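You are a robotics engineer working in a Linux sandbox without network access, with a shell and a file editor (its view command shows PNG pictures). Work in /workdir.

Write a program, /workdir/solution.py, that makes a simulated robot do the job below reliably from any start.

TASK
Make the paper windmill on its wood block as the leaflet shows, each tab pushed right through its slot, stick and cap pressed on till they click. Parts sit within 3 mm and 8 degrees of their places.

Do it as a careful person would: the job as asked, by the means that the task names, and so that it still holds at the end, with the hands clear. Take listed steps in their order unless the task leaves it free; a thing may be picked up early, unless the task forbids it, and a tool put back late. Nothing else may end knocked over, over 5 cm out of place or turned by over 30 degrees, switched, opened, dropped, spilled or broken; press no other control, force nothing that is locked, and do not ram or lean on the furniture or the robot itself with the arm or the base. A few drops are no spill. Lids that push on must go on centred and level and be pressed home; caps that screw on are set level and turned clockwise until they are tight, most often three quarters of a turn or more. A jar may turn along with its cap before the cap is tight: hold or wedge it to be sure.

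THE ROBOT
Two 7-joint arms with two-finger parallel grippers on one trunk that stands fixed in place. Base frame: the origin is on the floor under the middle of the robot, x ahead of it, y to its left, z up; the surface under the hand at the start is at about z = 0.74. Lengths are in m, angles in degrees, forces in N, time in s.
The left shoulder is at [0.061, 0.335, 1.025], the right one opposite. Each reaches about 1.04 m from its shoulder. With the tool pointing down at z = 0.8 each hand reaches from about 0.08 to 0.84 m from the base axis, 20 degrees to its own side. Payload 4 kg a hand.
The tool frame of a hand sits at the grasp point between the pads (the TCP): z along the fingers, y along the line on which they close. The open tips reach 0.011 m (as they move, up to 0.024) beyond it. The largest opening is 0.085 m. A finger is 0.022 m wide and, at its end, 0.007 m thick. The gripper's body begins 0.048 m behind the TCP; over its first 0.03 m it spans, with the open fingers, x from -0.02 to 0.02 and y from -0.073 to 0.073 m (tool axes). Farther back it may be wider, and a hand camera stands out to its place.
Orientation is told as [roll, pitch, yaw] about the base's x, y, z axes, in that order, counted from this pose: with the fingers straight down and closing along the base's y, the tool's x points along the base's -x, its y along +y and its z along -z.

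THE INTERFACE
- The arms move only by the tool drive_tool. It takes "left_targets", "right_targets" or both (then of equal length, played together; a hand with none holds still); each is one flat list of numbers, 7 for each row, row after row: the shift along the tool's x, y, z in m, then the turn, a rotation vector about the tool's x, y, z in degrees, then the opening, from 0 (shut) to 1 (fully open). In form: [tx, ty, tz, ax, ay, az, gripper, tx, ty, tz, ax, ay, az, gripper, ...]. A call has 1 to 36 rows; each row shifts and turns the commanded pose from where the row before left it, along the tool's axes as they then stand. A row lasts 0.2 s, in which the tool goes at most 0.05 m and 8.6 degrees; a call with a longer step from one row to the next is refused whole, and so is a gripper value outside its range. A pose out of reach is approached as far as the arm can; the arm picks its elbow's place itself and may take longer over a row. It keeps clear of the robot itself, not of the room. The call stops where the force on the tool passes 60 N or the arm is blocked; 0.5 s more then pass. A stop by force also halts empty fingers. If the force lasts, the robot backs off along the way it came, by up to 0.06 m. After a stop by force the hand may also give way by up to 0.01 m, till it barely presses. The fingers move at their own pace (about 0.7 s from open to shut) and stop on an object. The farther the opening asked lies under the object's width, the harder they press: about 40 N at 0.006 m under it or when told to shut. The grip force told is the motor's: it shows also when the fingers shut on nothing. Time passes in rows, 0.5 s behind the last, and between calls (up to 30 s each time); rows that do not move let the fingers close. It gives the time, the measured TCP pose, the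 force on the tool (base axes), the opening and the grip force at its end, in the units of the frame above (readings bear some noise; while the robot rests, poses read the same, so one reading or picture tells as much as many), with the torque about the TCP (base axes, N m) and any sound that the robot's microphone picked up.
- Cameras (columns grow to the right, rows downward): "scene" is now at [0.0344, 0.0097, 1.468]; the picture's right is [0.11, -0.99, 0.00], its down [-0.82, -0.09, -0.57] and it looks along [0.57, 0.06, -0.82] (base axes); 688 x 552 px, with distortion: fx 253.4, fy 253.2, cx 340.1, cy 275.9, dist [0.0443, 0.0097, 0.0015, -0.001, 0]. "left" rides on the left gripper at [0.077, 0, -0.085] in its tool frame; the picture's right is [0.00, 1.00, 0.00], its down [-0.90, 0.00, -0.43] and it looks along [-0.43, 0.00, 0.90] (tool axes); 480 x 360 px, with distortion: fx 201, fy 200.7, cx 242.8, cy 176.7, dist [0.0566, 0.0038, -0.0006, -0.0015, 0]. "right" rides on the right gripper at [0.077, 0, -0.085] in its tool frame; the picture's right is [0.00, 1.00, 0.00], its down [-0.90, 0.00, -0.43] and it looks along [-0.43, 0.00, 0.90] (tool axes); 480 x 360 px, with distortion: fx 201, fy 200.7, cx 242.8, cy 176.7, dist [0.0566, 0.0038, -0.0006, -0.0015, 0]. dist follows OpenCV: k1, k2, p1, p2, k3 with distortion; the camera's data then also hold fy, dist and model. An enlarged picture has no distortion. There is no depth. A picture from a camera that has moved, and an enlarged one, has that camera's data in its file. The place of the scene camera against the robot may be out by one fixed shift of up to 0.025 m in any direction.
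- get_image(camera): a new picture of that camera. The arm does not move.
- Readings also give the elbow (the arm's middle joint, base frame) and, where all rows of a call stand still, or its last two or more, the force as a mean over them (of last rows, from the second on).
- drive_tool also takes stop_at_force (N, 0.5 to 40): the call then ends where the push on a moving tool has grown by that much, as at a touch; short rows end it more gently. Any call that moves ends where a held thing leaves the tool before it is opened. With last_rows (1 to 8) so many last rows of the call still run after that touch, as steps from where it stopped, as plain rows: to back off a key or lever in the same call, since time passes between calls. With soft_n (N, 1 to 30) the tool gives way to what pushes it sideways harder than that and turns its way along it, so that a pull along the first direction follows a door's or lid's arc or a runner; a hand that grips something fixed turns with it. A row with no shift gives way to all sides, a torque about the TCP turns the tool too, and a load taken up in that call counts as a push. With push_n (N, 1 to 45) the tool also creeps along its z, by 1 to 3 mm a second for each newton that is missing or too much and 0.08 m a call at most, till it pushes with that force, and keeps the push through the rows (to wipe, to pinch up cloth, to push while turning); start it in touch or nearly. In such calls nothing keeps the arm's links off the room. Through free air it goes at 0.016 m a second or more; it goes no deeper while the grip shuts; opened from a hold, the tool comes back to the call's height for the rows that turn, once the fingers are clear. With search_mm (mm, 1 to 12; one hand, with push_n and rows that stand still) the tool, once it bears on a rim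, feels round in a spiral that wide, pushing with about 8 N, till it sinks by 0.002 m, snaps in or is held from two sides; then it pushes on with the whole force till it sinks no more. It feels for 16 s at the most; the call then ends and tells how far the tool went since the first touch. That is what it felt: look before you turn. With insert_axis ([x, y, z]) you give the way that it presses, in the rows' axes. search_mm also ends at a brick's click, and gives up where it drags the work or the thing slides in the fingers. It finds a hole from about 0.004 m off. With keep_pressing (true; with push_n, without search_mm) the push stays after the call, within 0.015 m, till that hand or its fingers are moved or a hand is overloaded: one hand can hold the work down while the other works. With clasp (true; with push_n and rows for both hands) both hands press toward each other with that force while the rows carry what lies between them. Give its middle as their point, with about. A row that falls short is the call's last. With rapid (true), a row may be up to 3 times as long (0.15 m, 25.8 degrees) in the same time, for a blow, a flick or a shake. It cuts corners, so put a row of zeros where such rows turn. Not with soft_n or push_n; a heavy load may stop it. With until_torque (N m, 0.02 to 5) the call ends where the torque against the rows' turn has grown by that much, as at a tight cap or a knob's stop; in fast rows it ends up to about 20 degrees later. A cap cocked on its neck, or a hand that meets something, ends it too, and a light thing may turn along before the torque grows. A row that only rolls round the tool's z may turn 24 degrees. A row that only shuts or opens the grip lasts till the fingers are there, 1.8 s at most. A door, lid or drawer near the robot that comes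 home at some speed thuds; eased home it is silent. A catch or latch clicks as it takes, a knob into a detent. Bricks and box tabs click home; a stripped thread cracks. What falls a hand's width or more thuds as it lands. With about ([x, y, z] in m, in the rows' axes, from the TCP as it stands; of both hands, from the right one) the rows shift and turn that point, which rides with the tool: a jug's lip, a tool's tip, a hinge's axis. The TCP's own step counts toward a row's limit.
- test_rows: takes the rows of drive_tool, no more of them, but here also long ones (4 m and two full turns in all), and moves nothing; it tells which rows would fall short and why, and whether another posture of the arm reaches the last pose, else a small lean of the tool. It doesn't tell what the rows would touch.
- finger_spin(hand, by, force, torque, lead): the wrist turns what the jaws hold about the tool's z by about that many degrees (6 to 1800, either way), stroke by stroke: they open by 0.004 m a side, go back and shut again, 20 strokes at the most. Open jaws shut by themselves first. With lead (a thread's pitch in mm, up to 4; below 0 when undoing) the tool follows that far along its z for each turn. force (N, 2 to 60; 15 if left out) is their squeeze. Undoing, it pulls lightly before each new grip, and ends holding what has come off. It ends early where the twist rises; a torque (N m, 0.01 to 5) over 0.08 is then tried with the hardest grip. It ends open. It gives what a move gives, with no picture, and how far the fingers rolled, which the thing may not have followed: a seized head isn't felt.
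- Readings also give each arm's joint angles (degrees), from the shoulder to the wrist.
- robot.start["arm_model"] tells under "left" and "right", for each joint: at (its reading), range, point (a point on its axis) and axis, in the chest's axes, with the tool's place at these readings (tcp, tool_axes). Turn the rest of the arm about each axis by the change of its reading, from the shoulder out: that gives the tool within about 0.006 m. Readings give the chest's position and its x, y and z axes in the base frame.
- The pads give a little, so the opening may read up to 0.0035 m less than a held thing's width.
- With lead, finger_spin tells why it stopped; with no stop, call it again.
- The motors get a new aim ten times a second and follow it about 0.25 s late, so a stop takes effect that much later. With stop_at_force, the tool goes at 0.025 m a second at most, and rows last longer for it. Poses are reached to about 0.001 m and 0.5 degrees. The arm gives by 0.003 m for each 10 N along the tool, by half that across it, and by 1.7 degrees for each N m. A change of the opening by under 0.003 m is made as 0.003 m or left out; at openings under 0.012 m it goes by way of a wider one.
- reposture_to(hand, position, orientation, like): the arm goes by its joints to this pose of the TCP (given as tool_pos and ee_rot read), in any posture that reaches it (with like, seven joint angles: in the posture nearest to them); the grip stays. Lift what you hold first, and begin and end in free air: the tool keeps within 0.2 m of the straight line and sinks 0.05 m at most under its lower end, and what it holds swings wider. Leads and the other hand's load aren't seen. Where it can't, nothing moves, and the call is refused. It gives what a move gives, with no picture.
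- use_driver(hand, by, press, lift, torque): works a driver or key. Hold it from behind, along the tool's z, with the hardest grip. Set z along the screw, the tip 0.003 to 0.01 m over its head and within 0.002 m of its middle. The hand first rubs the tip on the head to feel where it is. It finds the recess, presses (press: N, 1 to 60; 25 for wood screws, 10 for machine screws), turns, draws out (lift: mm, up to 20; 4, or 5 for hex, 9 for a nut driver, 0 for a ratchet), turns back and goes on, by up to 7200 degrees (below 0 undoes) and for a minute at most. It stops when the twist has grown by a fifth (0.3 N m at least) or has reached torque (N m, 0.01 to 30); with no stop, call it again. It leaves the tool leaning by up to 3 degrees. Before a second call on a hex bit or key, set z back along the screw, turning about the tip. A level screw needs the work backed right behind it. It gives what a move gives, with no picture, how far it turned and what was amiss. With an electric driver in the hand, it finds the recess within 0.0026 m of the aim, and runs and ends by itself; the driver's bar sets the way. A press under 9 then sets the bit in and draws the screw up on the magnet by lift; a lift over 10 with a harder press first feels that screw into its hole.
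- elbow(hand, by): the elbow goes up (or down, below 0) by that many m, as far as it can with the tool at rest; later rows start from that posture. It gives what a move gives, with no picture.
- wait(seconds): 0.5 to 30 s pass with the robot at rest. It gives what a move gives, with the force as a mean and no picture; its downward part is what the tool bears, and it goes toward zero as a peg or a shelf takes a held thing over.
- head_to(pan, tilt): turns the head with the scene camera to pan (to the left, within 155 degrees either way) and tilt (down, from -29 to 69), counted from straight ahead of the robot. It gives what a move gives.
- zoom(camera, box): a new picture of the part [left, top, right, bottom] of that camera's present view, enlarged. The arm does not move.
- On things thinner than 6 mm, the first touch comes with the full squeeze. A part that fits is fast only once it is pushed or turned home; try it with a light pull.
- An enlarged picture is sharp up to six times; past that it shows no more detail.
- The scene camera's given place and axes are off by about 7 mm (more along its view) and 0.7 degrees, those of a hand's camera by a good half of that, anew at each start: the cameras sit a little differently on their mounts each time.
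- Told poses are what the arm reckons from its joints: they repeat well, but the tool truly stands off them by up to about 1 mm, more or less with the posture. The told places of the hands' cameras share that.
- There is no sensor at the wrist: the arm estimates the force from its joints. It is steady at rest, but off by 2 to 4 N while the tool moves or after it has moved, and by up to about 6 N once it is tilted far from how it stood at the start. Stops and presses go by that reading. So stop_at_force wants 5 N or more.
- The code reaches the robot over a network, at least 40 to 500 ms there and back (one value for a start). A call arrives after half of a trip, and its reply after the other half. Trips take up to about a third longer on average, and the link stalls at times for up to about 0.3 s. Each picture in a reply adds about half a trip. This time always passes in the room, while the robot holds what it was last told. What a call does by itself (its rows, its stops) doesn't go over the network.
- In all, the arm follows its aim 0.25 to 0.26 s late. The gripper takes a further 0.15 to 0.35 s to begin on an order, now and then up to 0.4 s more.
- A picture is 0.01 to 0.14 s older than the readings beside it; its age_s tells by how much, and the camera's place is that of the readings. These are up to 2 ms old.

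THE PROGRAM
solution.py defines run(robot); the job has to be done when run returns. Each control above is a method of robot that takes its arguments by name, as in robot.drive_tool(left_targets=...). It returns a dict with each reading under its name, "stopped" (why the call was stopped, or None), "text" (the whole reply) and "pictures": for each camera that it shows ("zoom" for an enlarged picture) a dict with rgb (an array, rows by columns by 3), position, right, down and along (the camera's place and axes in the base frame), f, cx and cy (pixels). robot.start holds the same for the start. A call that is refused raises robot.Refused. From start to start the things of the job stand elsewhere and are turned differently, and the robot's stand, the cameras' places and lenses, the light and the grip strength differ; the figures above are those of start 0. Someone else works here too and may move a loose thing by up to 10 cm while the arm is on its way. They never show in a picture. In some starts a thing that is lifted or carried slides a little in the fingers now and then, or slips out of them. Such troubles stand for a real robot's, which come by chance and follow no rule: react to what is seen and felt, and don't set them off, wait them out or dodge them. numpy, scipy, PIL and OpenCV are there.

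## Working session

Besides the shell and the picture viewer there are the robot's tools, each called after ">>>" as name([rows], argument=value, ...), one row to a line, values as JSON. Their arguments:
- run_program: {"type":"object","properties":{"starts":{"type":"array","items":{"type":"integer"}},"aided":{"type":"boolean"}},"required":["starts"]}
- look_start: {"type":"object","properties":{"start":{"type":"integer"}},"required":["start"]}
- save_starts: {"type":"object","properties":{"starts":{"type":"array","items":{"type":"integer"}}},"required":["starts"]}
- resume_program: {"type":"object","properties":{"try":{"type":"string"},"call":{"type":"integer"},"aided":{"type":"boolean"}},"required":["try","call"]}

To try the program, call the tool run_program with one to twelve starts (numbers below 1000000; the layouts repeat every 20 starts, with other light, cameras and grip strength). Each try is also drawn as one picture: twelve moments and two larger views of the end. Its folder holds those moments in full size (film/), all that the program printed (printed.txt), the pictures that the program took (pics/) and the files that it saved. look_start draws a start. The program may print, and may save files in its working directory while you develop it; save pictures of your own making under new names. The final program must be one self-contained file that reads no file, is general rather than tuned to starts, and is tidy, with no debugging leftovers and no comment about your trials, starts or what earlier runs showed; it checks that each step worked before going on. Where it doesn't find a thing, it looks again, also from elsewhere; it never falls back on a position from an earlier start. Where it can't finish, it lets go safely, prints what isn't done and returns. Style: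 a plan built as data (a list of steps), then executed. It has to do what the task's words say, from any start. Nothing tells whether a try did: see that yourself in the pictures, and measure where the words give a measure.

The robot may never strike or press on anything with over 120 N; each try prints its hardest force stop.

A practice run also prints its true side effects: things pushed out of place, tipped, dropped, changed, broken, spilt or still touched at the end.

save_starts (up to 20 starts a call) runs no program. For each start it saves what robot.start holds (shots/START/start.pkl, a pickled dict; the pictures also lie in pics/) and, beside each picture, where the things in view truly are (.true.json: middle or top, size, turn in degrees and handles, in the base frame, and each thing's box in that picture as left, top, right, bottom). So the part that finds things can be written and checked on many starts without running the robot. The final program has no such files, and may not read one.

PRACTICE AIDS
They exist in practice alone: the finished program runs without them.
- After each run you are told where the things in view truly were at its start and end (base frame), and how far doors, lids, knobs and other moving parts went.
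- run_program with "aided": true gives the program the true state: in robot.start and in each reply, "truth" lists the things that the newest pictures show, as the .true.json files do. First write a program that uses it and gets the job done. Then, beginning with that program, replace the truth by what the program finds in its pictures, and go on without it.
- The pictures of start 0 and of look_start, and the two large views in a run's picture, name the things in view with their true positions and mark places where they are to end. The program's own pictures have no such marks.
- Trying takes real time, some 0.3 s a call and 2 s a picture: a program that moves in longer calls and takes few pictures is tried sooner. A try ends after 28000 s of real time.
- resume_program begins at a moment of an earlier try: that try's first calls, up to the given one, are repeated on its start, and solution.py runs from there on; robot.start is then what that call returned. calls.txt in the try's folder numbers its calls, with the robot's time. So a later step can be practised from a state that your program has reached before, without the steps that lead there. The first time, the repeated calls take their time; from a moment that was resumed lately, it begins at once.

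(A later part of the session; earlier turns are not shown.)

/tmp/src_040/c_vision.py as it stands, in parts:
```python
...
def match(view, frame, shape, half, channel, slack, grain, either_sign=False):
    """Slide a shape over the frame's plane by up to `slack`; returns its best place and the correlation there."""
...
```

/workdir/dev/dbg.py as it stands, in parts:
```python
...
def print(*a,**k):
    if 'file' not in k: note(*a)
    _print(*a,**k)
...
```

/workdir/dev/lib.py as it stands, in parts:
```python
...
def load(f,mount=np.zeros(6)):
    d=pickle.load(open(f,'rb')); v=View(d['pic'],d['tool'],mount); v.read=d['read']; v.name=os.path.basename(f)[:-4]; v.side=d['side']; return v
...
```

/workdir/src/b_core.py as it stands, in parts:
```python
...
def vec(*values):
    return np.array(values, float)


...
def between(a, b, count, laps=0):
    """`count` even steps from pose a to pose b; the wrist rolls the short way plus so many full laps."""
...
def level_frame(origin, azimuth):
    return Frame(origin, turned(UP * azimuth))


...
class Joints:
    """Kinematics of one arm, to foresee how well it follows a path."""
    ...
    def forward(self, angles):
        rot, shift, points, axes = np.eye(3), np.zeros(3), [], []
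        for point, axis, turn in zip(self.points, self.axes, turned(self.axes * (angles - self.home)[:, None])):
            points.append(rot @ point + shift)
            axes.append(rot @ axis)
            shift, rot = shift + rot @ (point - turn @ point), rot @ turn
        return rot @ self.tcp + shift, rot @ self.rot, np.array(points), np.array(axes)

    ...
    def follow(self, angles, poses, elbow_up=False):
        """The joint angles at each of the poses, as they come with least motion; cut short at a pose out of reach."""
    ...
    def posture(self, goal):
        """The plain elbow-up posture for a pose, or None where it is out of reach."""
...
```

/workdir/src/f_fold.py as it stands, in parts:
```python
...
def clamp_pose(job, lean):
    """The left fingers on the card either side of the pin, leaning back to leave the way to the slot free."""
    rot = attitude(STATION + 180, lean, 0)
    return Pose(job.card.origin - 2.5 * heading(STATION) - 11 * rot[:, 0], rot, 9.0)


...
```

```bash
cd /workdir; cat dev/lib.py | head -60; cat /tmp/t4.py; cat dev/show.py; ls runs/040_start45/v | head -80 | tr '\n' ' '
```

```text
import glob,pickle,sys,os
from PIL import Image, ImageDraw
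for _f in sorted(glob.glob('/workdir/src/*.py')): exec(compile(open(_f).read(),_f,'exec'))
np.set_printoptions(linewidth=200,suppress=True,precision=2)
def files(run,tag=''): return sorted(glob.glob(f'/workdir/runs/{run}*/v/*{tag}.pkl'))
def load(f,mount=np.zeros(6)):
    d=pickle.load(open(f,'rb')); v=View(d['pic'],d['tool'],mount); v.read=d['read']; v.name=os.path.basename(f)[:-4]; v.side=d['side']; return v
def sheet(ims,cols,scale=1,names=None,out='/tmp/m.png'):
    ims=[Image.fromarray(np.clip(i,0,255).astype(np.uint8)).convert('RGB') for i in ims]
    ims=[i.resize((int(i.width*scale),int(i.height*scale)),Image.LANCZOS) for i in ims]
    w=max(i.width for i in ims); h=max(i.height for i in ims); M=Image.new('RGB',(w*cols,h*((len(ims)+cols-1)//cols)))
    for k,i in enumerate(ims):
        if names: ImageDraw.Draw(i).text((3,3),names[k],fill=(0,255,0))
        M.paste(i,((k%cols)*w,(k//cols)*h))
    M.save(out)
def calib(run,tag='cal',z=776):
    vs=[load(f) for f in files(run,tag)]
    gs=[turned_nearest(find_hub(v,v.towards(v.origin+v.ray((240,180)),z),40),-45) for v in vs]
    return fit_card(vs,gs,True)
def gridded(P,step=10):
    im=np.clip(P.rgb,0,255).astype(np.uint8).copy(); n=P.middle
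    for k in range(-40,41):
        x=int(round(n[0]+k*step/P.grain)); y=int(round(n[1]+k*step/P.grain))
        if 0<=x<im.shape[1]: im[::3,x]=(0,255,0); cv2.putText(im,str(k*step),(x+2,22),0,0.35,(0,255,255))
        if 0<=y<im.shape[0]: im[y,::3]=(0,255,0); cv2.putText(im,str(k*step),(2,y-2),0,0.35,(0,255,255))
    return im
exec(open('/workdir/dev/lib.py').read())
last=-99
for f in sorted(glob.glob(f'runs/{sys.argv[1]}/v/*.pkl')):
    v=load(f); d={t['name']:t for t in v.read.get('truth',[])}
    if v.read['t']-last<35: continue
    last=v.read['t']; o=[]
    for n in ('first','second','third','fourth'):
        a,b=(d.get('windmill card %s %s'%(n,k),{}).get('now') for k in('vane','tip'))
        o.append('%5.1f/%5.1f d%4.1f'%(a,b,0.5-35.9*np.sin(np.radians(a))-50.3*np.sin(np.radians(a+b))) if a and b and a>30 else ' '*17)
    print(v.name,v.read['t'],' | '.join(o))
exec(open('/workdir/dev/lib.py').read())
# show.py run cols scale [tag|a-b ...]
fs=[]
for t in sys.argv[4:] or ['']:
    if t[0:1].isdigit():
        a,b=(t.split('-')*2)[:2]; fs+=[f for f in files(sys.argv[1]) if int(a)<=int(os.path.basename(f)[:3])<=int(b)]
    else: fs+=files(sys.argv[1],t)
vs=[load(f) for f in fs]; sheet([v.rgb for v in vs],int(sys.argv[2]),float(sys.argv[3]),[v.name for v in vs])
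002_s0.pkl 005_s0.pkl 007_s0.pkl 009_s0.pkl 011_s0.pkl 015_s0.pkl 017_s1.pkl 019_s1.pkl 021_s1.pkl 027_s1.pkl 041_s3.pkl 045_s5.pkl 047_s5.pkl 055_s5.pkl 061_s5.pkl 064_s7.pkl 066_s7.pkl 077_s7.pkl 079_s7.pkl 082_s7.pkl 089_s9.pkl 094_s10.pkl 096_s10.pkl 098_s10.pkl 100_s10.pkl 101_s10.pkl 106_s11.pkl 112_s11.pkl 115_s11.pkl 122_s11.pkl 135_s11.pkl 141_s11.pkl 147_s11.pkl 150_s12.pkl 156_s12.pkl 160_s12.pkl 167_s12.pkl 179_s12.pkl 182_s13.pkl 188_s13.pkl 191_s13.pkl 198_s13.pkl 211_s13.pkl 215_s14.pkl 221_s14.pkl 224_s14.pkl 231_s14.pkl 244_s14.pkl 248_s15.pkl 254_s15.pkl 256_s15.pkl 261_s17.pkl 263_s18.pkl 266_s18.pkl 280_s18.pkl 288_s18.pkl 294_s18.pkl 298_s19.pkl 300_s19.pkl 308_s19.pkl 314_s19.pkl 322_s22.pkl 
```

```bash
cd /workdir; for s in 44 45 46 47 48 49 50 51 52 53 60 61; do echo "=== $s $(grep -c . runs/040_start$s/printed.txt)"; grep -E " s1[1-4] [0-9.]+ l 8 " runs/040_start$s/log.txt | sed -E 's/^([0-9]+ s[0-9]+).* F (.*) E.*/\1 \2/' | awk 'NR%2==0' | cut -c1-140; done; for s in 036_start38 036_start39; do echo == $s; grep -E " s1[1-4] [0-9.]+ l 8 " runs/$s/log.txt | sed -E 's/^([0-9]+ s[0-9]+).* F (.*) E.*/\1 \2/' | awk 'NR%2==0' | cut -c1-140; done
```

```text
=== 44 1
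113 s11 [-2.1, 2.9, 21.0] J [  4  57 -59 116 122  26 103]
144 s12 [-1.8, 0.6, 22.1] J [ 39  39  -2 117  54 -22 152]
183 s13 [-2.9, 4.4, 22.7] J [ 41  39   0 117  56 -22 149]
214 s14 [-4.0, 1.2, 21.9] J [ 40  39  -2 117  56 -22 150]
=== 45 1
114 s11 [-2.9, 10.0, 22.5] J [ 34  50  -1  87 -70  23 -83]
158 s12 [0.1, 3.2, 22.3] J [ 34  50  -1  86 -69  23 -83]
190 s13 [-1.4, 4.5, 22.4] J [ 34  50  -2  87 -70  22 -83]
223 s14 [-1.6, 4.8, 22.7] J [ 34  50  -1  86 -68  23 -84]
=== 46 1
117 s11 [-2.4, 8.0, 21.9] J [ 45  49   5  88 -78  21 -82]
148 s12 [1.6, 3.8, 21.9] J [ 43  49   2  88 -74  19 -85]
184 s13 [-2.8, 4.8, 22.7] J [ 41  50  -2  88 -72  17 -86]
216 s14 [-0.3, 4.5, 21.9] J [ 39  50  -5  88 -70  16 -87]
=== 47 1
110 s11 [-0.1, 4.3, 22.3] J [  4  57 -59 117 123  26 102]
141 s12 [0.2, 3.1, 22.6] J [ 38  39  -4 118  51 -21 155]
174 s13 [1.5, 4.0, 21.5] J [ 41  39   0 118  56 -22 149]
206 s14 [1.8, 3.0, 22.0] J [  3  58 -61 116 121  27 105]
=== 48 1
119 s11 [-1.3, 7.8, 22.9] J [ 18  47 -24 101 -79   7 -63]
152 s12 [0.1, 6.2, 22.2] J [ 20  47 -21 101 -76  10 -67]
190 s13 [0.7, 2.0, 21.4] J [ 20  46 -20 101 -77  10 -66]
222 s14 [-1.6, 2.9, 22.0] J [ 20  46 -20 101 -79  11 -64]
=== 49 5
112 s11 [-2.0, 4.5, 22.9] J [ 40  47 -10  96 -92  10 -65]
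144 s12 [-0.8, 2.5, 22.1] J [ 39  47 -12  96 -86   8 -70]
168 s12 [-1.4, 4.2, 22.4] J [ 34  49 -20  95 -69   3 -84]
185 s12 [-0.7, 4.4, 22.6] J [ 36  48 -16  95 -79   6 -75]
203 s13 [-0.7, 2.0, 21.9] J [ 34  48 -18  96 -76   4 -77]
235 s14 [-2.5, 3.3, 21.1] J [ 45  46  -2  96 -92  14 -68]
=== 50 1
110 s11 [0.7, 3.7, 22.8] J [ 24  53 -43 102 110  17 102]
141 s12 [1.4, 1.5, 21.7] J [ 45  44  -8 102  59  -9 140]
178 s13 [0.9, 3.9, 21.5] J [ 49  44  -3 103  66 -12 130]
210 s14 [-0.5, 1.1, 20.3] J [ 19  58 -53 101 108  24 110]
=== 51 1
111 s11 [-3.7, 3.7, 21.9] J [  9  49 -26  97 -47  12 -87]
154 s12 [-2.5, -0.4, 21.7] J [  9  50 -26  97 -50  12 -84]
185 s13 [-2.3, 3.0, 22.5] J [  9  49 -25  97 -53  13 -82]
219 s14 [-2.8, 1.8, 22.4] J [ 10  49 -24  97 -55  14 -80]
=== 52 1
116 s11 [-0.6, 3.1, 20.9] J [ 29  50 -34 103 -58 -11 -93]
154 s12 [3.0, 1.2, 21.4] J [ 30  49 -34 103 -56 -11 -95]
186 s13 [2.8, 1.0, 22.1] J [ 29  50 -35 103 -58 -11 -93]
217 s14 [2.9, 2.6, 21.6] J [  32   48  -29  102  -50   -7 -103]
=== 53 3
109 s11 [-2.1, 3.1, 21.8] J [ 19  50 -19  92 -55  14 -86]
153 s12 [-0.6, -1.1, 21.6] J [ 19  50 -19  93 -58  14 -84]
186 s13 [-1.5, 1.7, 21.6] J [ 20  49 -16  92 -59  16 -83]
218 s14 [0.7, -0.1, 21.7] J [ 21  49 -15  92 -60  16 -83]
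=== 60 5
112 s11 [-0.6, 2.3, 22.0] J [  6  48 -34 105 -60   4 -74]
144 s12 [0.3, 2.4, 26.0] J [  6  48 -33 105 -64   5 -70]
181 s13 [0.1, 0.6, 21.2] J [  8  47 -31 105 -70   6 -65]
206 s13 [0.3, 3.1, 22.5] J [  6  48 -33 105 -72   5 -61]
224 s14 [1.6, 0.5, 20.8] J [  7  48 -32 106 -77   5 -58]
249 s14 [1.7, 0.9, 21.8] J [  8  47 -30 105 -77   6 -59]
=== 61 1
114 s11 [-2.4, 4.9, 22.1] J [  47   44    8  104 -102   23  -58]
157 s12 [-1.2, 2.9, 21.5] J [  41   44   -1  104 -102   18  -55]
190 s13 [-1.9, 3.0, 22.3] J [  33   44  -12  104 -107   12  -45]
221 s14 [-0.8, 2.5, 21.9] J [  31   45  -16  103 -111    8  -40]
== 036_start38
115 s11 [-2.4, 6.8, 23.4] J [ 42  47  -7  96 -96  11 -62]
151 s12 [-3.2, 0.1, 23.0] J [ 40  47  -9  95 -90  10 -67]
180 s13 [-2.7, 6.3, 22.4] J [  33   49  -21   95  -48    2 -104]
209 s14 [-2.5, 1.9, 21.8] J [ 32  50 -23  95 -53   1 -99]
== 036_start39
110 s11 [-0.4, 4.1, 22.9] J [ 20  50 -35 102 -65  -5 -79]
139 s12 [-0.9, 1.2, 21.8] J [ 18  51 -38 102 -68  -8 -74]
159 s12 [-1.0, 1.5, 21.3] J [ 18  52 -39 102 -68  -8 -75]
177 s13 [-1.6, 2.4, 21.6] J [ 17  52 -40 102 -72  -9 -70]
206 s14 [0.1, 3.1, 22.6] J [ 18  51 -39 102 -68  -8 -74]
```

```bash
cd /workdir; cat runs/040_start49/printed.txt runs/040_start60/printed.txt runs/040_start53/printed.txt; grep -n -B3 -A3 "60 N\|force" runs/040_start60/log.txt | cut -c1-260 | head -40
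```

```text
   call 161 stopped in row 10 (left hand): the force on the tool passed its limit at 60 N (the reading
Trying to fold vane 2 and push its tab through its slot: the right hand was stopped on its way: stopped in row 10 (left hand): the force on the tool passed its limit at 60 N (the readings are from after the stop); the commanded pose is now the measured one.
   call 172 stopped in row 13 (left hand): the force on the tool passed its limit at 60 N (the reading
Trying to fold vane 2 and push its tab through its slot: the right hand was stopped on its way: stopped in row 13 (left hand): the force on the tool passed its limit at 60 N (the readings are from after the stop); the commanded pose is now the measured one.
FINISHED
   call 199 stopped in row 1 (left hand): the force on the tool passed its limit at 60 N (the readings
Trying to fold vane 3 and push its tab through its slot: the right hand was stopped on its way: stopped in row 1 (left hand): the force on the tool passed its limit at 60 N (the readings are from after the stop); the commanded pose is now the measured one.
   call 242 stopped in row 14 (left hand): the force on the tool passed its limit at 60 N (the reading
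Trying to fold vane 4 and push its tab through its slot: the right hand was stopped on its way: stopped in row 14 (left hand): the force on the tool passed its limit at 60 N (the readings are from after the stop); the commanded pose is now the measured one.
FINISHED
   call 264 stopped in row 9 (left hand): the held thing left the tool; the commanded pose is now the 
Trying to put the second bead on the pin: the left hand was stopped on its way: stopped in row 9 (left hand): the held thing left the tool; the commanded pose is now the measured one.
FINISHED
155-196 s13 413.5 r 6 [ 577.5 -150.4  885.6] [-45.1, -0.2, -160.6] w 0.0 F [0.0, -1.3, 2.5] J [ 10  54  25  73 -58  90  48] E [ 397 -278 1271] 
156-197 s13 415.1 r 4 [ 575.7 -143.7  860.4] [-45.1, -0.2, -160.6] w 0.0 F [1.3, -1.0, 1.8] J [ 10  56  24  74 -58  88  49] E [ 404 -275 1260] 
157-198 s13 418.8 r 15 [ 571.2 -124.8  857.2] [-44.8, 0.6, -160.3] w 0.0 F [3.0, -3.5, 7.4] J [ 12  55  24  76 -60  86  50] E [ 400 -261 1263] 
158:199 s13 419.7 r 7 [ 571.1 -124.6  857.2] [-44.8, 0.5, -160.2] w 0.0 F [0.9, -1.5, 2.9] J [ 12  55  24  76 -59  86  50] E [ 400 -261 1263] stopped in row 1 (left hand): the force on the tool passed its limit at 60 N (the readings are from after the stop); t
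159-200 s13 421.0 r 3 [ 571.4 -124.4  898.2] [-44.8, 0.5, -160.3] w 0.0 F [0.3, -1.0, 2.5] J [ 12  52  24  75 -58  88  46] E [ 385 -265 1284] 
160-201 s13 422.4 l 3 [526.8 -70.7 832.7] [0.0, -29.8, -70.0] w 0.0092 F [1.1, 0.2, 0.0] J [ 34  42   3  97 -52  26 -97] E [ 297  180 1338] 
161-202 s13 424.7 l 8 [527.4 -71.3 831.7] [0.2, -30.0, -70.2] w 0.0092 F [-1.5, 2.4, 9.5] J [ 33  42   3  97 -52  25 -96] E [ 298  180 1338] 
--
191-239 s14 506.1 r 8 [ 566.  -132.7  885.6] [-15.8, 0.0, -159.3] w 0.0341 F [1.3, -0.8, 1.6] J [ 34  45  39  80 -44  74  36] E [ 315 -169 1318] 
192-240 s14 508.1 r 6 [ 578.6 -148.6  886. ] [-45.1, 0.1, -159.1] w 0.0 F [0.1, -0.7, 3.1] J [ 11  55  27  72 -58  92  49] E [ 400 -271 1266] 
193-241 s14 509.7 r 4 [ 575.4 -142.1  858.8] [-45.1, 0.2, -159.5] w 0.0 F [0.5, -1.5, 3.0] J [ 11  56  26  74 -59  89  51] E [ 406 -267 1256] 
194:242 s14 513.6 r 14 [ 570.6 -125.2  856.6] [-45.1, -0.1, -159.7] w 0.0 F [0.5, -1.7, 2.1] J [ 13  56  25  75 -60  87  50] E [ 402 -259 1259] stopped in row 14 (left hand): the force on the tool passed its limit at 60 N (the readings are from after the stop)
195-243 s14 514.9 r 3 [ 571.  -125.   898.3] [-45.0, -0.1, -159.7] w 0.0 F [0.7, 0.0, 3.2] J [ 13  52  25  74 -58  90  46] E [ 387 -262 1281] 
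196-244 s14 516.3 l 3 [526.2 -70.2 832.3] [-0.2, -30.1, -70.1] w 0.0092 F [1.1, 0.2, 1.5] J [ 34  42   5  98 -55  27 -94] E [ 295  175 1338] 
197-245 s14 518.6 l 8 [527.2 -70.5 831.8] [-0.1, -30.4, -70.2] w 0.0092 F [-1.3, 2.1, 9.6] J [ 34  42   4  98 -55  26 -94] E [ 296  177 1338] 
```

```bash
cd /workdir; for s in 60 49 44 45; do echo == $s; grep -E " s1[1-3] [0-9.]+ l " runs/040_start$s/log.txt | cut -c1-190 | head -16; done; python3 - <<'E'
import pickle
d=pickle.load(open('/workdir/shots/0/start.pkl','rb'))
print(d['arm_model']['left'])
E
```

```text
== 60
100 s11 192.4 l 5 [518.3 -49.5 871.9] [0.0, -30.0, -70.0] w 0.0092 F [1.5, 0.9, 0.8] J [  30   36    1  100  -45   28 -102] E [ 277  209 1365] 
101 s11 193.6 l 2 [525.4 -69.1 836.2] [0.0, -30.0, -70.1] w 0.0092 F [2.6, 0.6, 0.2] J [  30   41   -1   98  -47   24 -100] E [ 302  194 1341] 
102 s11 195.9 l 8 [526.4 -68.9 832. ] [0.1, -30.4, -70.0] w 0.0092 F [0.9, 2.8, 9.6] J [ 30  42  -2  98 -48  23 -99] E [ 306  196 1339] 
111 s11 216.3 l 3 [525.  -66.1 831.5] [0.1, -39.9, -70.2] w 0.0092 F [1.4, -1.4, 10.3] J [  7  48 -32 105 -60   5 -75] E [ 367  300 1311] 
112 s11 218.6 l 8 [525.2 -66.1 831.1] [0.1, -40.3, -70.3] w 0.0092 F [-0.6, 2.3, 22.0] J [  6  48 -34 105 -60   4 -74] E [ 371  305 1307] 
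134 s12 268.8 l 3 [526.7 -70.8 831.1] [-0.1, -29.9, -69.9] w 0.0092 F [2.0, -0.4, 12.7] J [ 32  42   0  97 -49  24 -99] E [ 302  187 1337] 
135 s12 271.1 l 8 [526.5 -70.5 831.4] [-0.1, -29.8, -69.9] w 0.0092 F [2.7, -1.6, 8.6] J [ 32  42   0  97 -49  24 -99] E [ 302  187 1338] 
143 s12 291.0 l 3 [524.7 -65.7 830.9] [-0.1, -39.9, -70.0] w 0.0092 F [3.2, -1.6, 10.3] J [  7  47 -31 105 -64   6 -71] E [ 366  297 1312] 
144 s12 293.3 l 8 [525.  -66.6 830.9] [0.1, -40.4, -70.3] w 0.0092 F [0.3, 2.4, 26.0] J [  6  48 -33 105 -64   5 -70] E [ 369  302 1309] 
171 s13 353.1 l 3 [526.9 -70.8 831.5] [-0.3, -29.9, -69.4] w 0.0092 F [0.5, 2.2, 18.2] J [ 33  42   2  97 -51  25 -98] E [ 299  181 1338] 
172 s13 355.4 l 8 [526.3 -70.1 831.3] [-0.4, -29.6, -69.4] w 0.0092 F [1.4, 1.0, 11.2] J [ 33  42   3  97 -51  26 -98] E [ 298  180 1338] 
180 s13 375.6 l 3 [524.  -66.1 831.6] [0.0, -39.7, -70.1] w 0.0092 F [2.1, -2.1, 8.9] J [  9  46 -29 105 -69   7 -67] E [ 360  288 1316] 
181 s13 377.9 l 8 [524.3 -66.2 831.3] [0.1, -40.2, -70.3] w 0.0092 F [0.1, 0.6, 21.2] J [  8  47 -31 105 -70   6 -65] E [ 366  296 1312] 
201 s13 422.4 l 3 [526.8 -70.7 832.7] [0.0, -29.8, -70.0] w 0.0092 F [1.1, 0.2, 0.0] J [ 34  42   3  97 -52  26 -97] E [ 297  180 1338] 
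202 s13 424.7 l 8 [527.4 -71.3 831.7] [0.2, -30.0, -70.2] w 0.0092 F [-1.5, 2.4, 9.5] J [ 33  42   3  97 -52  25 -96] E [ 298  180 1338] 
205 s13 429.0 l 3 [525.5 -67.2 831.2] [0.0, -40.4, -70.1] w 0.0092 F [1.6, -1.9, 7.2] J [  8  47 -30 105 -72   6 -63] E [ 365  295 1312] 
== 49
100 s11 179.7 l 5 [ 467.7 -198.4  872.1] [-0.1, -30.0, -70.5] w 0.0084 F [1.1, 1.0, 0.2] J [  62   43   25   88  -56   35 -113] E [ 202   78 1330] 
101 s11 180.7 l 2 [ 475.  -218.3  836.2] [-0.1, -30.0, -69.9] w 0.0084 F [0.1, 2.1, 0.6] J [  61   48   23   86  -59   32 -113] E [ 217   57 1304] 
102 s11 182.9 l 8 [ 475.  -218.1  832. ] [0.0, -30.1, -69.5] w 0.0084 F [-1.7, 1.3, 9.9] J [  61   48   23   86  -59   31 -112] E [ 218   56 1302] 
111 s11 202.3 l 3 [ 474.4 -215.3  831.5] [-0.1, -39.9, -70.1] w 0.0084 F [0.6, -0.9, 3.9] J [ 42  47  -6  95 -83  12 -76] E [ 289  129 1314] 
112 s11 204.5 l 8 [ 474.8 -215.6  829.9] [0.4, -41.0, -70.6] w 0.0084 F [-2.0, 4.5, 22.9] J [ 40  47 -10  96 -92  10 -65] E [ 301  138 1311] 
134 s12 251.1 l 3 [ 475.1 -216.3  831.3] [0.3, -41.1, -70.5] w 0.0084 F [-0.1, 1.0, 2.9] J [ 40  47 -10  96 -92  10 -65] E [ 301  139 1312] 
135 s12 253.2 l 8 [ 475.5 -216.8  831.1] [0.4, -41.4, -70.6] w 0.0084 F [-1.3, 2.9, 10.2] J [ 40  47 -10  96 -95  10 -61] E [ 301  138 1311] 
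143 s12 272.4 l 1 [ 474.9 -216.3  831.4] [0.1, -39.9, -70.2] w 0.0084 F [0.9, -3.1, 6.1] J [ 41  47  -7  95 -81  11 -77] E [ 293  132 1313] 
144 s12 274.6 l 8 [ 475.3 -216.8  831. ] [0.3, -40.7, -70.4] w 0.0084 F [-0.8, 2.5, 22.1] J [ 39  47 -12  96 -86   8 -70] E [ 305  141 1311] 
163 s12 317.2 l 3 [ 476.3 -218.8  833. ] [0.0, -29.9, -70.0] w 0.0084 F [0.4, 0.9, 1.2] J [  57   48   16   85  -51   29 -117] E [ 234   70 1306] 
164 s12 319.4 l 8 [ 476.8 -220.2  832.2] [0.1, -30.4, -70.1] w 0.0084 F [-0.3, 2.9, 10.2] J [  57   48   15   85  -52   28 -116] E [ 236   72 1307] 
167 s12 323.5 l 3 [ 474.7 -216.2  831.3] [0.4, -39.8, -70.2] w 0.0084 F [1.8, 0.5, 7.4] J [ 36  48 -16  95 -68   5 -86] E [ 313  150 1309] 
168 s12 325.7 l 8 [ 475.1 -216.8  830.1] [0.5, -40.4, -70.3] w 0.0084 F [-1.4, 4.2, 22.4] J [ 34  49 -20  95 -69   3 -84] E [ 325  160 1304] 
174 s12 335.6 l 3 [ 475.9 -219.9  832.8] [-0.2, -30.1, -69.9] w 0.0084 F [-1.2, 2.5, 3.1] J [  60   48   20   85  -56   31 -114] E [ 225   61 1303] 
175 s12 337.9 l 8 [ 476.7 -220.   831.9] [0.0, -30.5, -69.9] w 0.0084 F [0.1, 1.9, 9.3] J [  59   48   20   86  -57   30 -113] E [ 226   62 1304] 
184 s12 350.5 l 3 [ 474.6 -215.7  831.2] [0.1, -39.7, -70.3] w 0.0084 F [0.6, -0.1, 7.5] J [ 39  47 -10  95 -76   9 -80] E [ 301  139 1312] 
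== 44
101 s11 181.5 l 5 [ 416.6 -100.4  872.7] [0.2, -30.3, -70.1] w 0.0092 F [-1.0, -1.1, 1.2] J [  5  49 -62 109  74  30 143] E [ 372  312 1307] 
102 s11 182.5 l 2 [ 422.8 -120.1  836.5] [-0.2, -29.7, -69.9] w 0.0092 F [-2.8, -0.7, 0.4] J [ 10  52 -57 106  79  28 139] E [ 387  281 1285] 
103 s11 184.7 l 8 [ 423.6 -119.8  832.4] [0.1, -30.0, -69.9] w 0.0095 F [-0.7, 2.8, 9.6] J [ 10  52 -56 106  80  27 137] E [ 386  279 1285] 
112 s11 204.2 l 3 [ 422.4 -117.   831.3] [0.3, -40.1, -70.5] w 0.0095 F [-0.4, -1.0, 6.3] J [  4  56 -58 116 120  25 104] E [ 406  312 1263] 
113 s11 206.4 l 8 [ 422.9 -117.   830.6] [0.7, -40.6, -70.8] w 0.0095 F [-2.1, 2.9, 21.0] J [  4  57 -59 116 122  26 103] E [ 410  314 1258] 
134 s12 251.3 l 3 [ 424.7 -122.   831.8] [-0.5, -29.6, -69.5] w 0.0092 F [-0.3, 3.1, 20.0] J [ 14  49 -48 106  71  21 144] E [ 365  260 1306] 
135 s12 253.5 l 8 [ 424.3 -121.7  832.3] [-0.6, -29.5, -69.5] w 0.0092 F [0.2, -0.3, 9.9] J [ 14  49 -48 106  70  22 144] E [ 366  261 1306] 
143 s12 272.9 l 3 [ 421.1 -117.6  831.6] [-0.2, -40.0, -69.9] w 0.0092 F [-2.6, -2.1, 7.3] J [ 38  39  -4 117  56 -19 150] E [ 270  172 1354] 
144 s12 275.1 l 8 [ 423.7 -119.   830.6] [0.3, -41.0, -70.4] w 0.0095 F [-1.8, 0.6, 22.1] J [ 39  39  -2 117  54 -22 152] E [ 268  166 1351] 
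172 s13 333.3 l 3 [ 424.2 -123.   832. ] [0.2, -29.6, -69.9] w 0.0092 F [0.6, -1.9, 18.8] J [ 18  46 -43 106  66  18 146] E [ 350  246 1318] 
173 s13 335.5 l 8 [ 423.1 -122.5  832.3] [-0.1, -29.3, -69.7] w 0.0092 F [1.2, -3.8, 10.6] J [ 17  47 -44 106  66  19 147] E [ 352  249 1317] 
182 s13 356.0 l 3 [ 421.7 -116.   831.3] [-0.4, -40.2, -69.8] w 0.0092 F [-1.6, 0.0, 8.3] J [ 40  39  -2 117  57 -21 148] E [ 265  166 1354] 
183 s13 358.2 l 8 [ 423.6 -116.6  830.3] [-0.1, -40.8, -69.9] w 0.0095 F [-2.9, 4.4, 22.7] J [ 41  39   0 117  56 -22 149] E [ 264  162 1352] 
== 45
102 s11 200.1 l 5 [ 563.7 -148.7  872.6] [-0.2, -29.8, -70.3] w 0.0091 F [0.3, 2.1, -0.4] J [  47   47   20   79  -50   41 -111] E [ 274  109 1312] 
103 s11 201.2 l 2 [ 571.3 -167.6  835.4] [0.0, -30.0, -70.0] w 0.0091 F [-0.4, 1.0, -0.3] J [  47   51   18   76  -52   38 -110] E [ 289   93 1286] 
104 s11 203.5 l 8 [ 572.9 -168.   831.6] [0.2, -30.5, -70.1] w 0.0096 F [-2.2, 3.8, 10.2] J [  46   52   17   77  -53   37 -109] E [ 292   94 1284] 
113 s11 224.2 l 3 [ 572.1 -163.5  831.1] [0.4, -40.1, -70.0] w 0.0096 F [1.6, 5.5, 7.9] J [ 35  50   0  87 -69  23 -84] E [ 328  151 1296] 
114 s11 226.5 l 8 [ 572.4 -163.4  830.2] [0.4, -40.6, -70.2] w 0.0096 F [-2.9, 10.0, 22.5] J [ 34  50  -1  87 -70  23 -83] E [ 332  155 1294] 
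148 s12 301.5 l 3 [ 573.5 -169.3  831.1] [0.3, -29.9, -70.2] w 0.0096 F [0.5, 4.7, 18.8] J [  47   52   18   76  -52   38 -111] E [ 291   90 1282] 
149 s12 303.9 l 8 [ 571.8 -169.4  831.9] [0.0, -29.6, -70.1] w 0.0091 F [1.9, 2.0, 9.9] J [  47   52   18   76  -52   38 -111] E [ 291   90 1282] 
157 s12 325.2 l 3 [ 569.8 -166.7  831.5] [-0.1, -40.2, -70.1] w 0.0091 F [3.5, -1.1, 8.2] J [ 35  50   0  86 -68  24 -85] E [ 328  151 1295] 
158 s12 327.5 l 8 [ 571.  -167.   830.3] [0.1, -40.7, -70.3] w 0.0091 F [0.1, 3.2, 22.3] J [ 34  50  -1  86 -69  23 -83] E [ 332  154 1294] 
180 s13 376.8 l 3 [ 572.2 -170.9  831.6] [0.0, -29.9, -70.1] w 0.0089 F [2.8, -1.9, 17.9] J [  47   52   18   76  -52   38 -111] E [ 292   91 1282] 
181 s13 379.2 l 8 [ 571.1 -170.7  832.1] [-0.1, -29.5, -70.1] w 0.0091 F [4.3, -3.5, 9.7] J [  47   52   18   75  -51   38 -112] E [ 290   89 1282] 
189 s13 399.4 l 3 [ 570.4 -163.5  831.1] [0.0, -40.0, -69.6] w 0.0091 F [0.9, 1.8, 9.5] J [ 34  50   0  87 -68  23 -85] E [ 328  152 1296] 
190 s13 401.8 l 8 [ 571.2 -164.   830.2] [0.2, -40.6, -69.8] w 0.0096 F [-1.4, 4.5, 22.4] J [ 34  50  -2  87 -70  22 -83] E [ 332  157 1295] 
{'at': [7.13, 7.9, 38.99, 84.17, -4.95, 89.67, -148.39], 'range': [[-175.0, 175.0], [-126.0, 126.0], [-175.0, 175.0], [2.0, 145.0], [-175.0, 175.0], [-117.0, 117.0], [-175.0, 175.0]], 'point': [[0.06, 0.33, -0.1284], [0.0607, 0.3353, 0.0], [0.0901, 0.3381, 0.2084], [0.1222, 0.3291, 0.4162], [0.303, 0.4329, 0.4145], [0.3933, 0.4883, 0.4139], [0.3934, 0.4882, 0.2464]], 'axis': [[0.0, 0.0, -1.0], [0.1241, 0.9923, 0.0], [0.1364, -0.017, 0.9905], [-0.5219, 0.8486, 0.0865], [0.8515, 0.5243, -0.0056], [-0.5243, 0.8515, 0.0002], [0.0, 0.0003, -1.0]], 'slides': [False, False, False, False, False, False, False], 'tcp': [0.3933, 0.4883, 0.1044],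 'tool_axes': [[-1.0, -0.0001, 0.0], [-0.0001, 1.0, 0.0003], [0.0, 0.0003, -1.0]]}
```

```bash
cd /workdir; cat > /tmp/sg.py <<'E'
exec(open('/workdir/dev/lib.py').read())
import json,re
st=pickle.load(open('/workdir/shots/0/start.pkl','rb'))
J=Joints(st,'left')
def sig(q):
    tcp,rot,p,a=J.forward(np.array(q,float))
    M=np.r_[np.cross(a,tcp-p).T/1000,a.T]
    P=np.linalg.pinv(M.T)
    return np.linalg.svd(M)[1][-1], np.linalg.norm(P[:3],2)
if __name__=='__main__':
  for run in sorted(glob.glob('runs/040_*'))+['runs/036_start38','runs/036_start39']:
    o=[]
    for l in open(run+'/log.txt'):
        m=re.match(r'(\d+) s1[1-4] \S+ l 8 .*F \[(.*?)\] J \[(.*?)\]',l)
        if m and float(m[2].split(',')[2])>16:
            q=[float(x) for x in m[3].split()]; o.append('%.3f/%.0f'%sig(q))
    print(run[5:],' '.join(o), open(run+'/printed.txt').read().count('   call'))
E
python3 /tmp/sg.py; grep -A3 "^134\b" runs/040_start49/calls.txt | cut -c1-400
```

```text
040_start44 0.103/8 0.089/10 0.087/10 0.087/10 0
040_start45 0.094/9 0.095/9 0.091/9 0.096/9 0
040_start46 0.079/11 0.077/11 0.075/11 0.075/11 0
040_start47 0.105/8 0.091/10 0.087/10 0.103/8 0
040_start48 0.036/24 0.049/17 0.047/18 0.047/18 0
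040_start49 0.033/26 0.029/29 0.049/17 0.034/25 0.035/24 0.046/19 2
040_start50 0.066/13 0.066/13 0.058/15 0.081/11 0
040_start51 0.112/8 0.106/8 0.101/8 0.099/9 0
040_start52 0.076/11 0.080/11 0.076/11 0.089/10 0
040_start53 0.098/9 0.092/9 0.094/9 0.092/9 1
040_start60 0.073/12 0.065/13 0.052/16 0.047/18 0.036/24 0.037/23 2
040_start61 0.074/12 0.059/14 0.048/18 0.048/18 0
036_start38 0.036/23 0.033/25 0.094/9 0.083/10 1
036_start39 0.057/15 0.053/16 0.053/16 0.046/18 0.053/16 1
134 251.1 s drive_tool
135 253.2 s drive_tool
136 253.3 s zoom
137 256.1 s drive_tool
```

```bash
cd /workdir; cat > /tmp/sg2.py <<'E'
exec(open('/tmp/sg.py').read().split("if __name__")[0])
class JJ: pass
def null_walk(q,pose,n,step):
    out=[]; prev=None
    for i in range(n):
        tcp,rot,p,a=J.forward(q)
        M=np.r_[np.cross(a,tcp-p).T/300,a.T]
        v=np.linalg.svd(M)[2][-1]
        de=np.cross(a[:3],p[3]-p[:3]).T@v[:3]
        v=v*np.sign(-de[1]*step if prev is None else v@prev); prev=v
        t=J.follow(q+v*abs(step),[pose])
        if not t: break
        q=t[0]; out.append(q)
    return out
for s in range(20):
    tr=json.load(open(glob.glob(f'shots/{s}/pics/*scene*.true.json')[0]))
    tr=tr if isinstance(tr,list) else tr.get('things',tr)
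    c=[t for t in tr if t['name']=='windmill card'][0]
    C=1000*np.array(c.get('middle') or c.get('top'))
    job=JJ(); job.card=level_frame(vec(C[0],C[1]-240,806),0)
    p40,p30=clamp_pose(job,40),clamp_pose(job,30)
    q=J.posture(p40)
    o=[]
    for qq in [q]+null_walk(q,p40,40,3)[7::8]:
        t=J.follow(qq,between(p40,p30,6)); 
        o.append('%s E%d %.3f/%.3f'%(qq.round().astype(int)[[2,4,5,6]],J.forward(qq)[2][3][1],sig(qq)[0],min(sig(x)[0] for x in t)))
    print(s,job.card.origin[:2].round(),' | '.join(o[:5]))
E
python3 /tmp/sg2.py
```

```text
Traceback (most recent call last):
  File "/tmp/sg2.py", line 19, in <module>
    C=1000*np.array(c.get('middle') or c.get('top'))
      ~~~~^~~~~~~~~~~~~~~~~~~~~~~~~~~~~~~~~~~~~~~~~~
TypeError: unsupported operand type(s) for *: 'int' and 'NoneType'
```

```bash
cd /workdir; head -c 600 shots/0/pics/*scene*.true.json; echo; python3 - <<'E'
import json,glob
tr=json.load(open(glob.glob('/workdir/shots/0/pics/*scene*.true.json')[0]))
print([t for t in tr if t['name']=='windmill card'])
E
```

```text
{"time_s": 0.0, "things": [{"name": "hub bead", "centre": [0.427, 0.305, 0.757], "size": [0.018, 0.018, 0.012], "yaw": -91.0, "tilt": 0, "foot_top_z": [0.751, 0.763], "box": [263, 289, 269, 295]}, {"name": "hub bead", "centre": [0.496, 0.381, 0.757], "size": [0.018, 0.018, 0.012], "yaw": -14.0, "tilt": 0, "foot_top_z": [0.751, 0.763], "box": [247, 271, 253, 276]}, {"name": "windmill card", "centre": [0.525, 0.165, 0.776], "size": [0.279, 0.279, 0.001], "yaw": -45.0, "tilt": 0, "foot_top_z": [0.775, 0.776], "box": [277, 245, 343, 296]}, {"name": "pinned stick", "centre": [0.527, 0.33, 0.781], "Traceback (most recent call last):
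  File "<stdin>", line 3, in <module>
TypeError: string indices must be integers, not 'str'
```

```bash
cd /workdir; sed -i "s/c.get('middle') or c.get('top')/c['centre']/" /tmp/sg2.py; python3 /tmp/sg2.py
```

```text
0 [525. -75.] [-16 -85  16 -55] E251 0.053/0.061 | [  1 -91  26 -54] E201 0.082/0.082 | [ 18 -95  37 -55] E149 0.113/0.110 | [ 35 -99  48 -57] E95 0.143/0.139 | [  52 -103   60  -61] E41 0.171/0.167
1 [ 475. -175.] [-39 -77  -8 -66] E238 0.035/0.031 | [-33 -62  -3 -83] E223 0.062/0.054 | [ -31  -46   -2 -100] E217 0.100/0.095 | [ -30  -29   -2 -117] E215 0.138/0.133 | [ -29  -13   -2 -134] E213 0.174/0.169
2 [ 475. -125.] [ -18 -113   11  -34] E217 0.054/0.037 | [  -4 -106   19  -46] E179 0.063/0.047 | [  13 -104   29  -52] E134 0.091/0.081 | [  30 -105   40  -57] E86 0.121/0.112 | [  47 -106   51  -62] E36 0.151/0.144
3 [ 525. -125.] [-14 -80  14 -65] E214 0.053/0.068 | [  2 -89  24 -62] E169 0.077/0.080 | [ 19 -94  34 -63] E120 0.108/0.107 | [ 36 -99  46 -65] E69 0.139/0.137 | [  53 -104   58  -68] E18 0.168/0.164
4 [ 425. -125.] [-60 -61 -26 -75] E316 0.099/0.062 | [-50 -51 -18 -90] E289 0.104/0.043 | [ -42  -37  -13 -106] E269 0.129/0.093 | [ -37  -21  -11 -123] E255 0.160/0.135 | [ -32   -6  -10 -141] E243 0.189/0.172
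5 [ 575. -175.] [ -1 -66  23 -87] E154 0.098/0.108 | [ 14 -79  32 -81] E113 0.108/0.114 | [ 30 -89  42 -79] E68 0.130/0.131 | [ 47 -97  53 -80] E22 0.153/0.150 | [  63 -105   65  -83] E-19 0.171/0.158
6 [ 525. -225.] [ -3 -68  17 -90] E126 0.080/0.094 | [ 12 -81  25 -83] E90 0.089/0.098 | [ 29 -90  36 -82] E49 0.114/0.117 | [ 45 -98  47 -83] E6 0.141/0.141 | [  62 -105   59  -87] E-33 0.165/0.156
7 [ 425. -125.] [-60 -61 -26 -75] E316 0.099/0.062 | [-50 -51 -18 -90] E289 0.104/0.043 | [ -42  -37  -13 -106] E269 0.129/0.093 | [ -37  -21  -11 -123] E255 0.160/0.135 | [ -32   -6  -10 -141] E243 0.189/0.172
8 [ 525. -125.] [-14 -80  14 -65] E214 0.053/0.068 | [  2 -89  24 -62] E169 0.077/0.080 | [ 19 -94  34 -63] E120 0.108/0.107 | [ 36 -99  46 -65] E69 0.139/0.137 | [  53 -104   58  -68] E18 0.168/0.164
9 [ 475. -225.] [-14 -75   7 -81] E147 0.043/0.062 | [ -1 -88  14 -73] E117 0.049/0.063 | [ 16 -94  25 -74] E77 0.081/0.083 | [ 34 -99  36 -76] E35 0.113/0.113 | [  50 -104   48  -80] E-6 0.145/0.144
10 [ 425. -225.] [-39 -69 -13 -80] E192 0.059/0.030 | [-30 -56  -7 -97] E173 0.076/0.060 | [ -26  -41   -5 -114] E164 0.109/0.100 | [ -23  -24   -4 -131] E159 0.144/0.138 | [ -21   -8   -4 -149] E155 0.178/0.175
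11 [575. -75.] [ -7 -72  23 -69] E229 0.091/0.099 | [  9 -83  33 -65] E181 0.109/0.112 | [ 26 -90  44 -64] E129 0.135/0.135 | [ 43 -96  55 -65] E75 0.161/0.159 | [  59 -103   68  -67] E24 0.183/0.175
12 [ 425. -225.] [-39 -69 -13 -80] E192 0.059/0.030 | [-30 -56  -7 -97] E173 0.076/0.060 | [ -26  -41   -5 -114] E164 0.109/0.100 | [ -23  -24   -4 -131] E159 0.144/0.138 | [ -21   -8   -4 -149] E155 0.178/0.175
13 [ 575. -125.] [ -5 -70  22 -77] E192 0.092/0.102 | [ 11 -81  32 -72] E148 0.107/0.111 | [ 27 -90  42 -71] E99 0.131/0.132 | [ 44 -97  54 -72] E48 0.157/0.155 | [  60 -104   66  -75] E1 0.178/0.167
14 [ 425. -175.] [-47 -60 -17 -84] E245 0.084/0.035 | [ -38  -47  -12 -100] E224 0.102/0.071 | [ -33  -32   -9 -117] E211 0.133/0.114 | [ -29  -16   -8 -135] E202 0.165/0.153 | [ -26    0   -7 -152] E194 0.189/0.187
15 [ 425. -225.] [-39 -69 -13 -80] E192 0.059/0.030 | [-30 -56  -7 -97] E173 0.076/0.060 | [ -26  -41   -5 -114] E164 0.109/0.100 | [ -23  -24   -4 -131] E159 0.144/0.138 | [ -21   -8   -4 -149] E155 0.178/0.175
16 [ 525. -275.] [   4  -63   20 -102] E83 0.096/0.107 | [ 19 -77  28 -95] E52 0.100/0.108 | [ 35 -88  38 -93] E15 0.118/0.122 | [ 51 -98  49 -94] E-21 0.140/0.137 | [  67 -107   61  -97] E-53 0.159/0.144
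17 [ 525. -125.] [-14 -80  14 -65] E214 0.053/0.068 | [  2 -89  24 -62] E169 0.077/0.080 | [ 19 -94  34 -63] E120 0.108/0.107 | [ 36 -99  46 -65] E69 0.139/0.137 | [  53 -104   58  -68] E18 0.168/0.164
18 [ 475. -225.] [-14 -75   7 -81] E147 0.043/0.062 | [ -1 -88  14 -73] E117 0.049/0.063 | [ 16 -94  25 -74] E77 0.081/0.083 | [ 34 -99  36 -76] E35 0.113/0.113 | [  50 -104   48  -80] E-6 0.145/0.144
19 [ 475. -175.] [-39 -77  -8 -66] E238 0.035/0.031 | [-33 -62  -3 -83] E223 0.062/0.054 | [ -31  -46   -2 -100] E217 0.100/0.095 | [ -30  -29   -2 -117] E215 0.138/0.133 | [ -29  -13   -2 -134] E213 0.174/0.169
```

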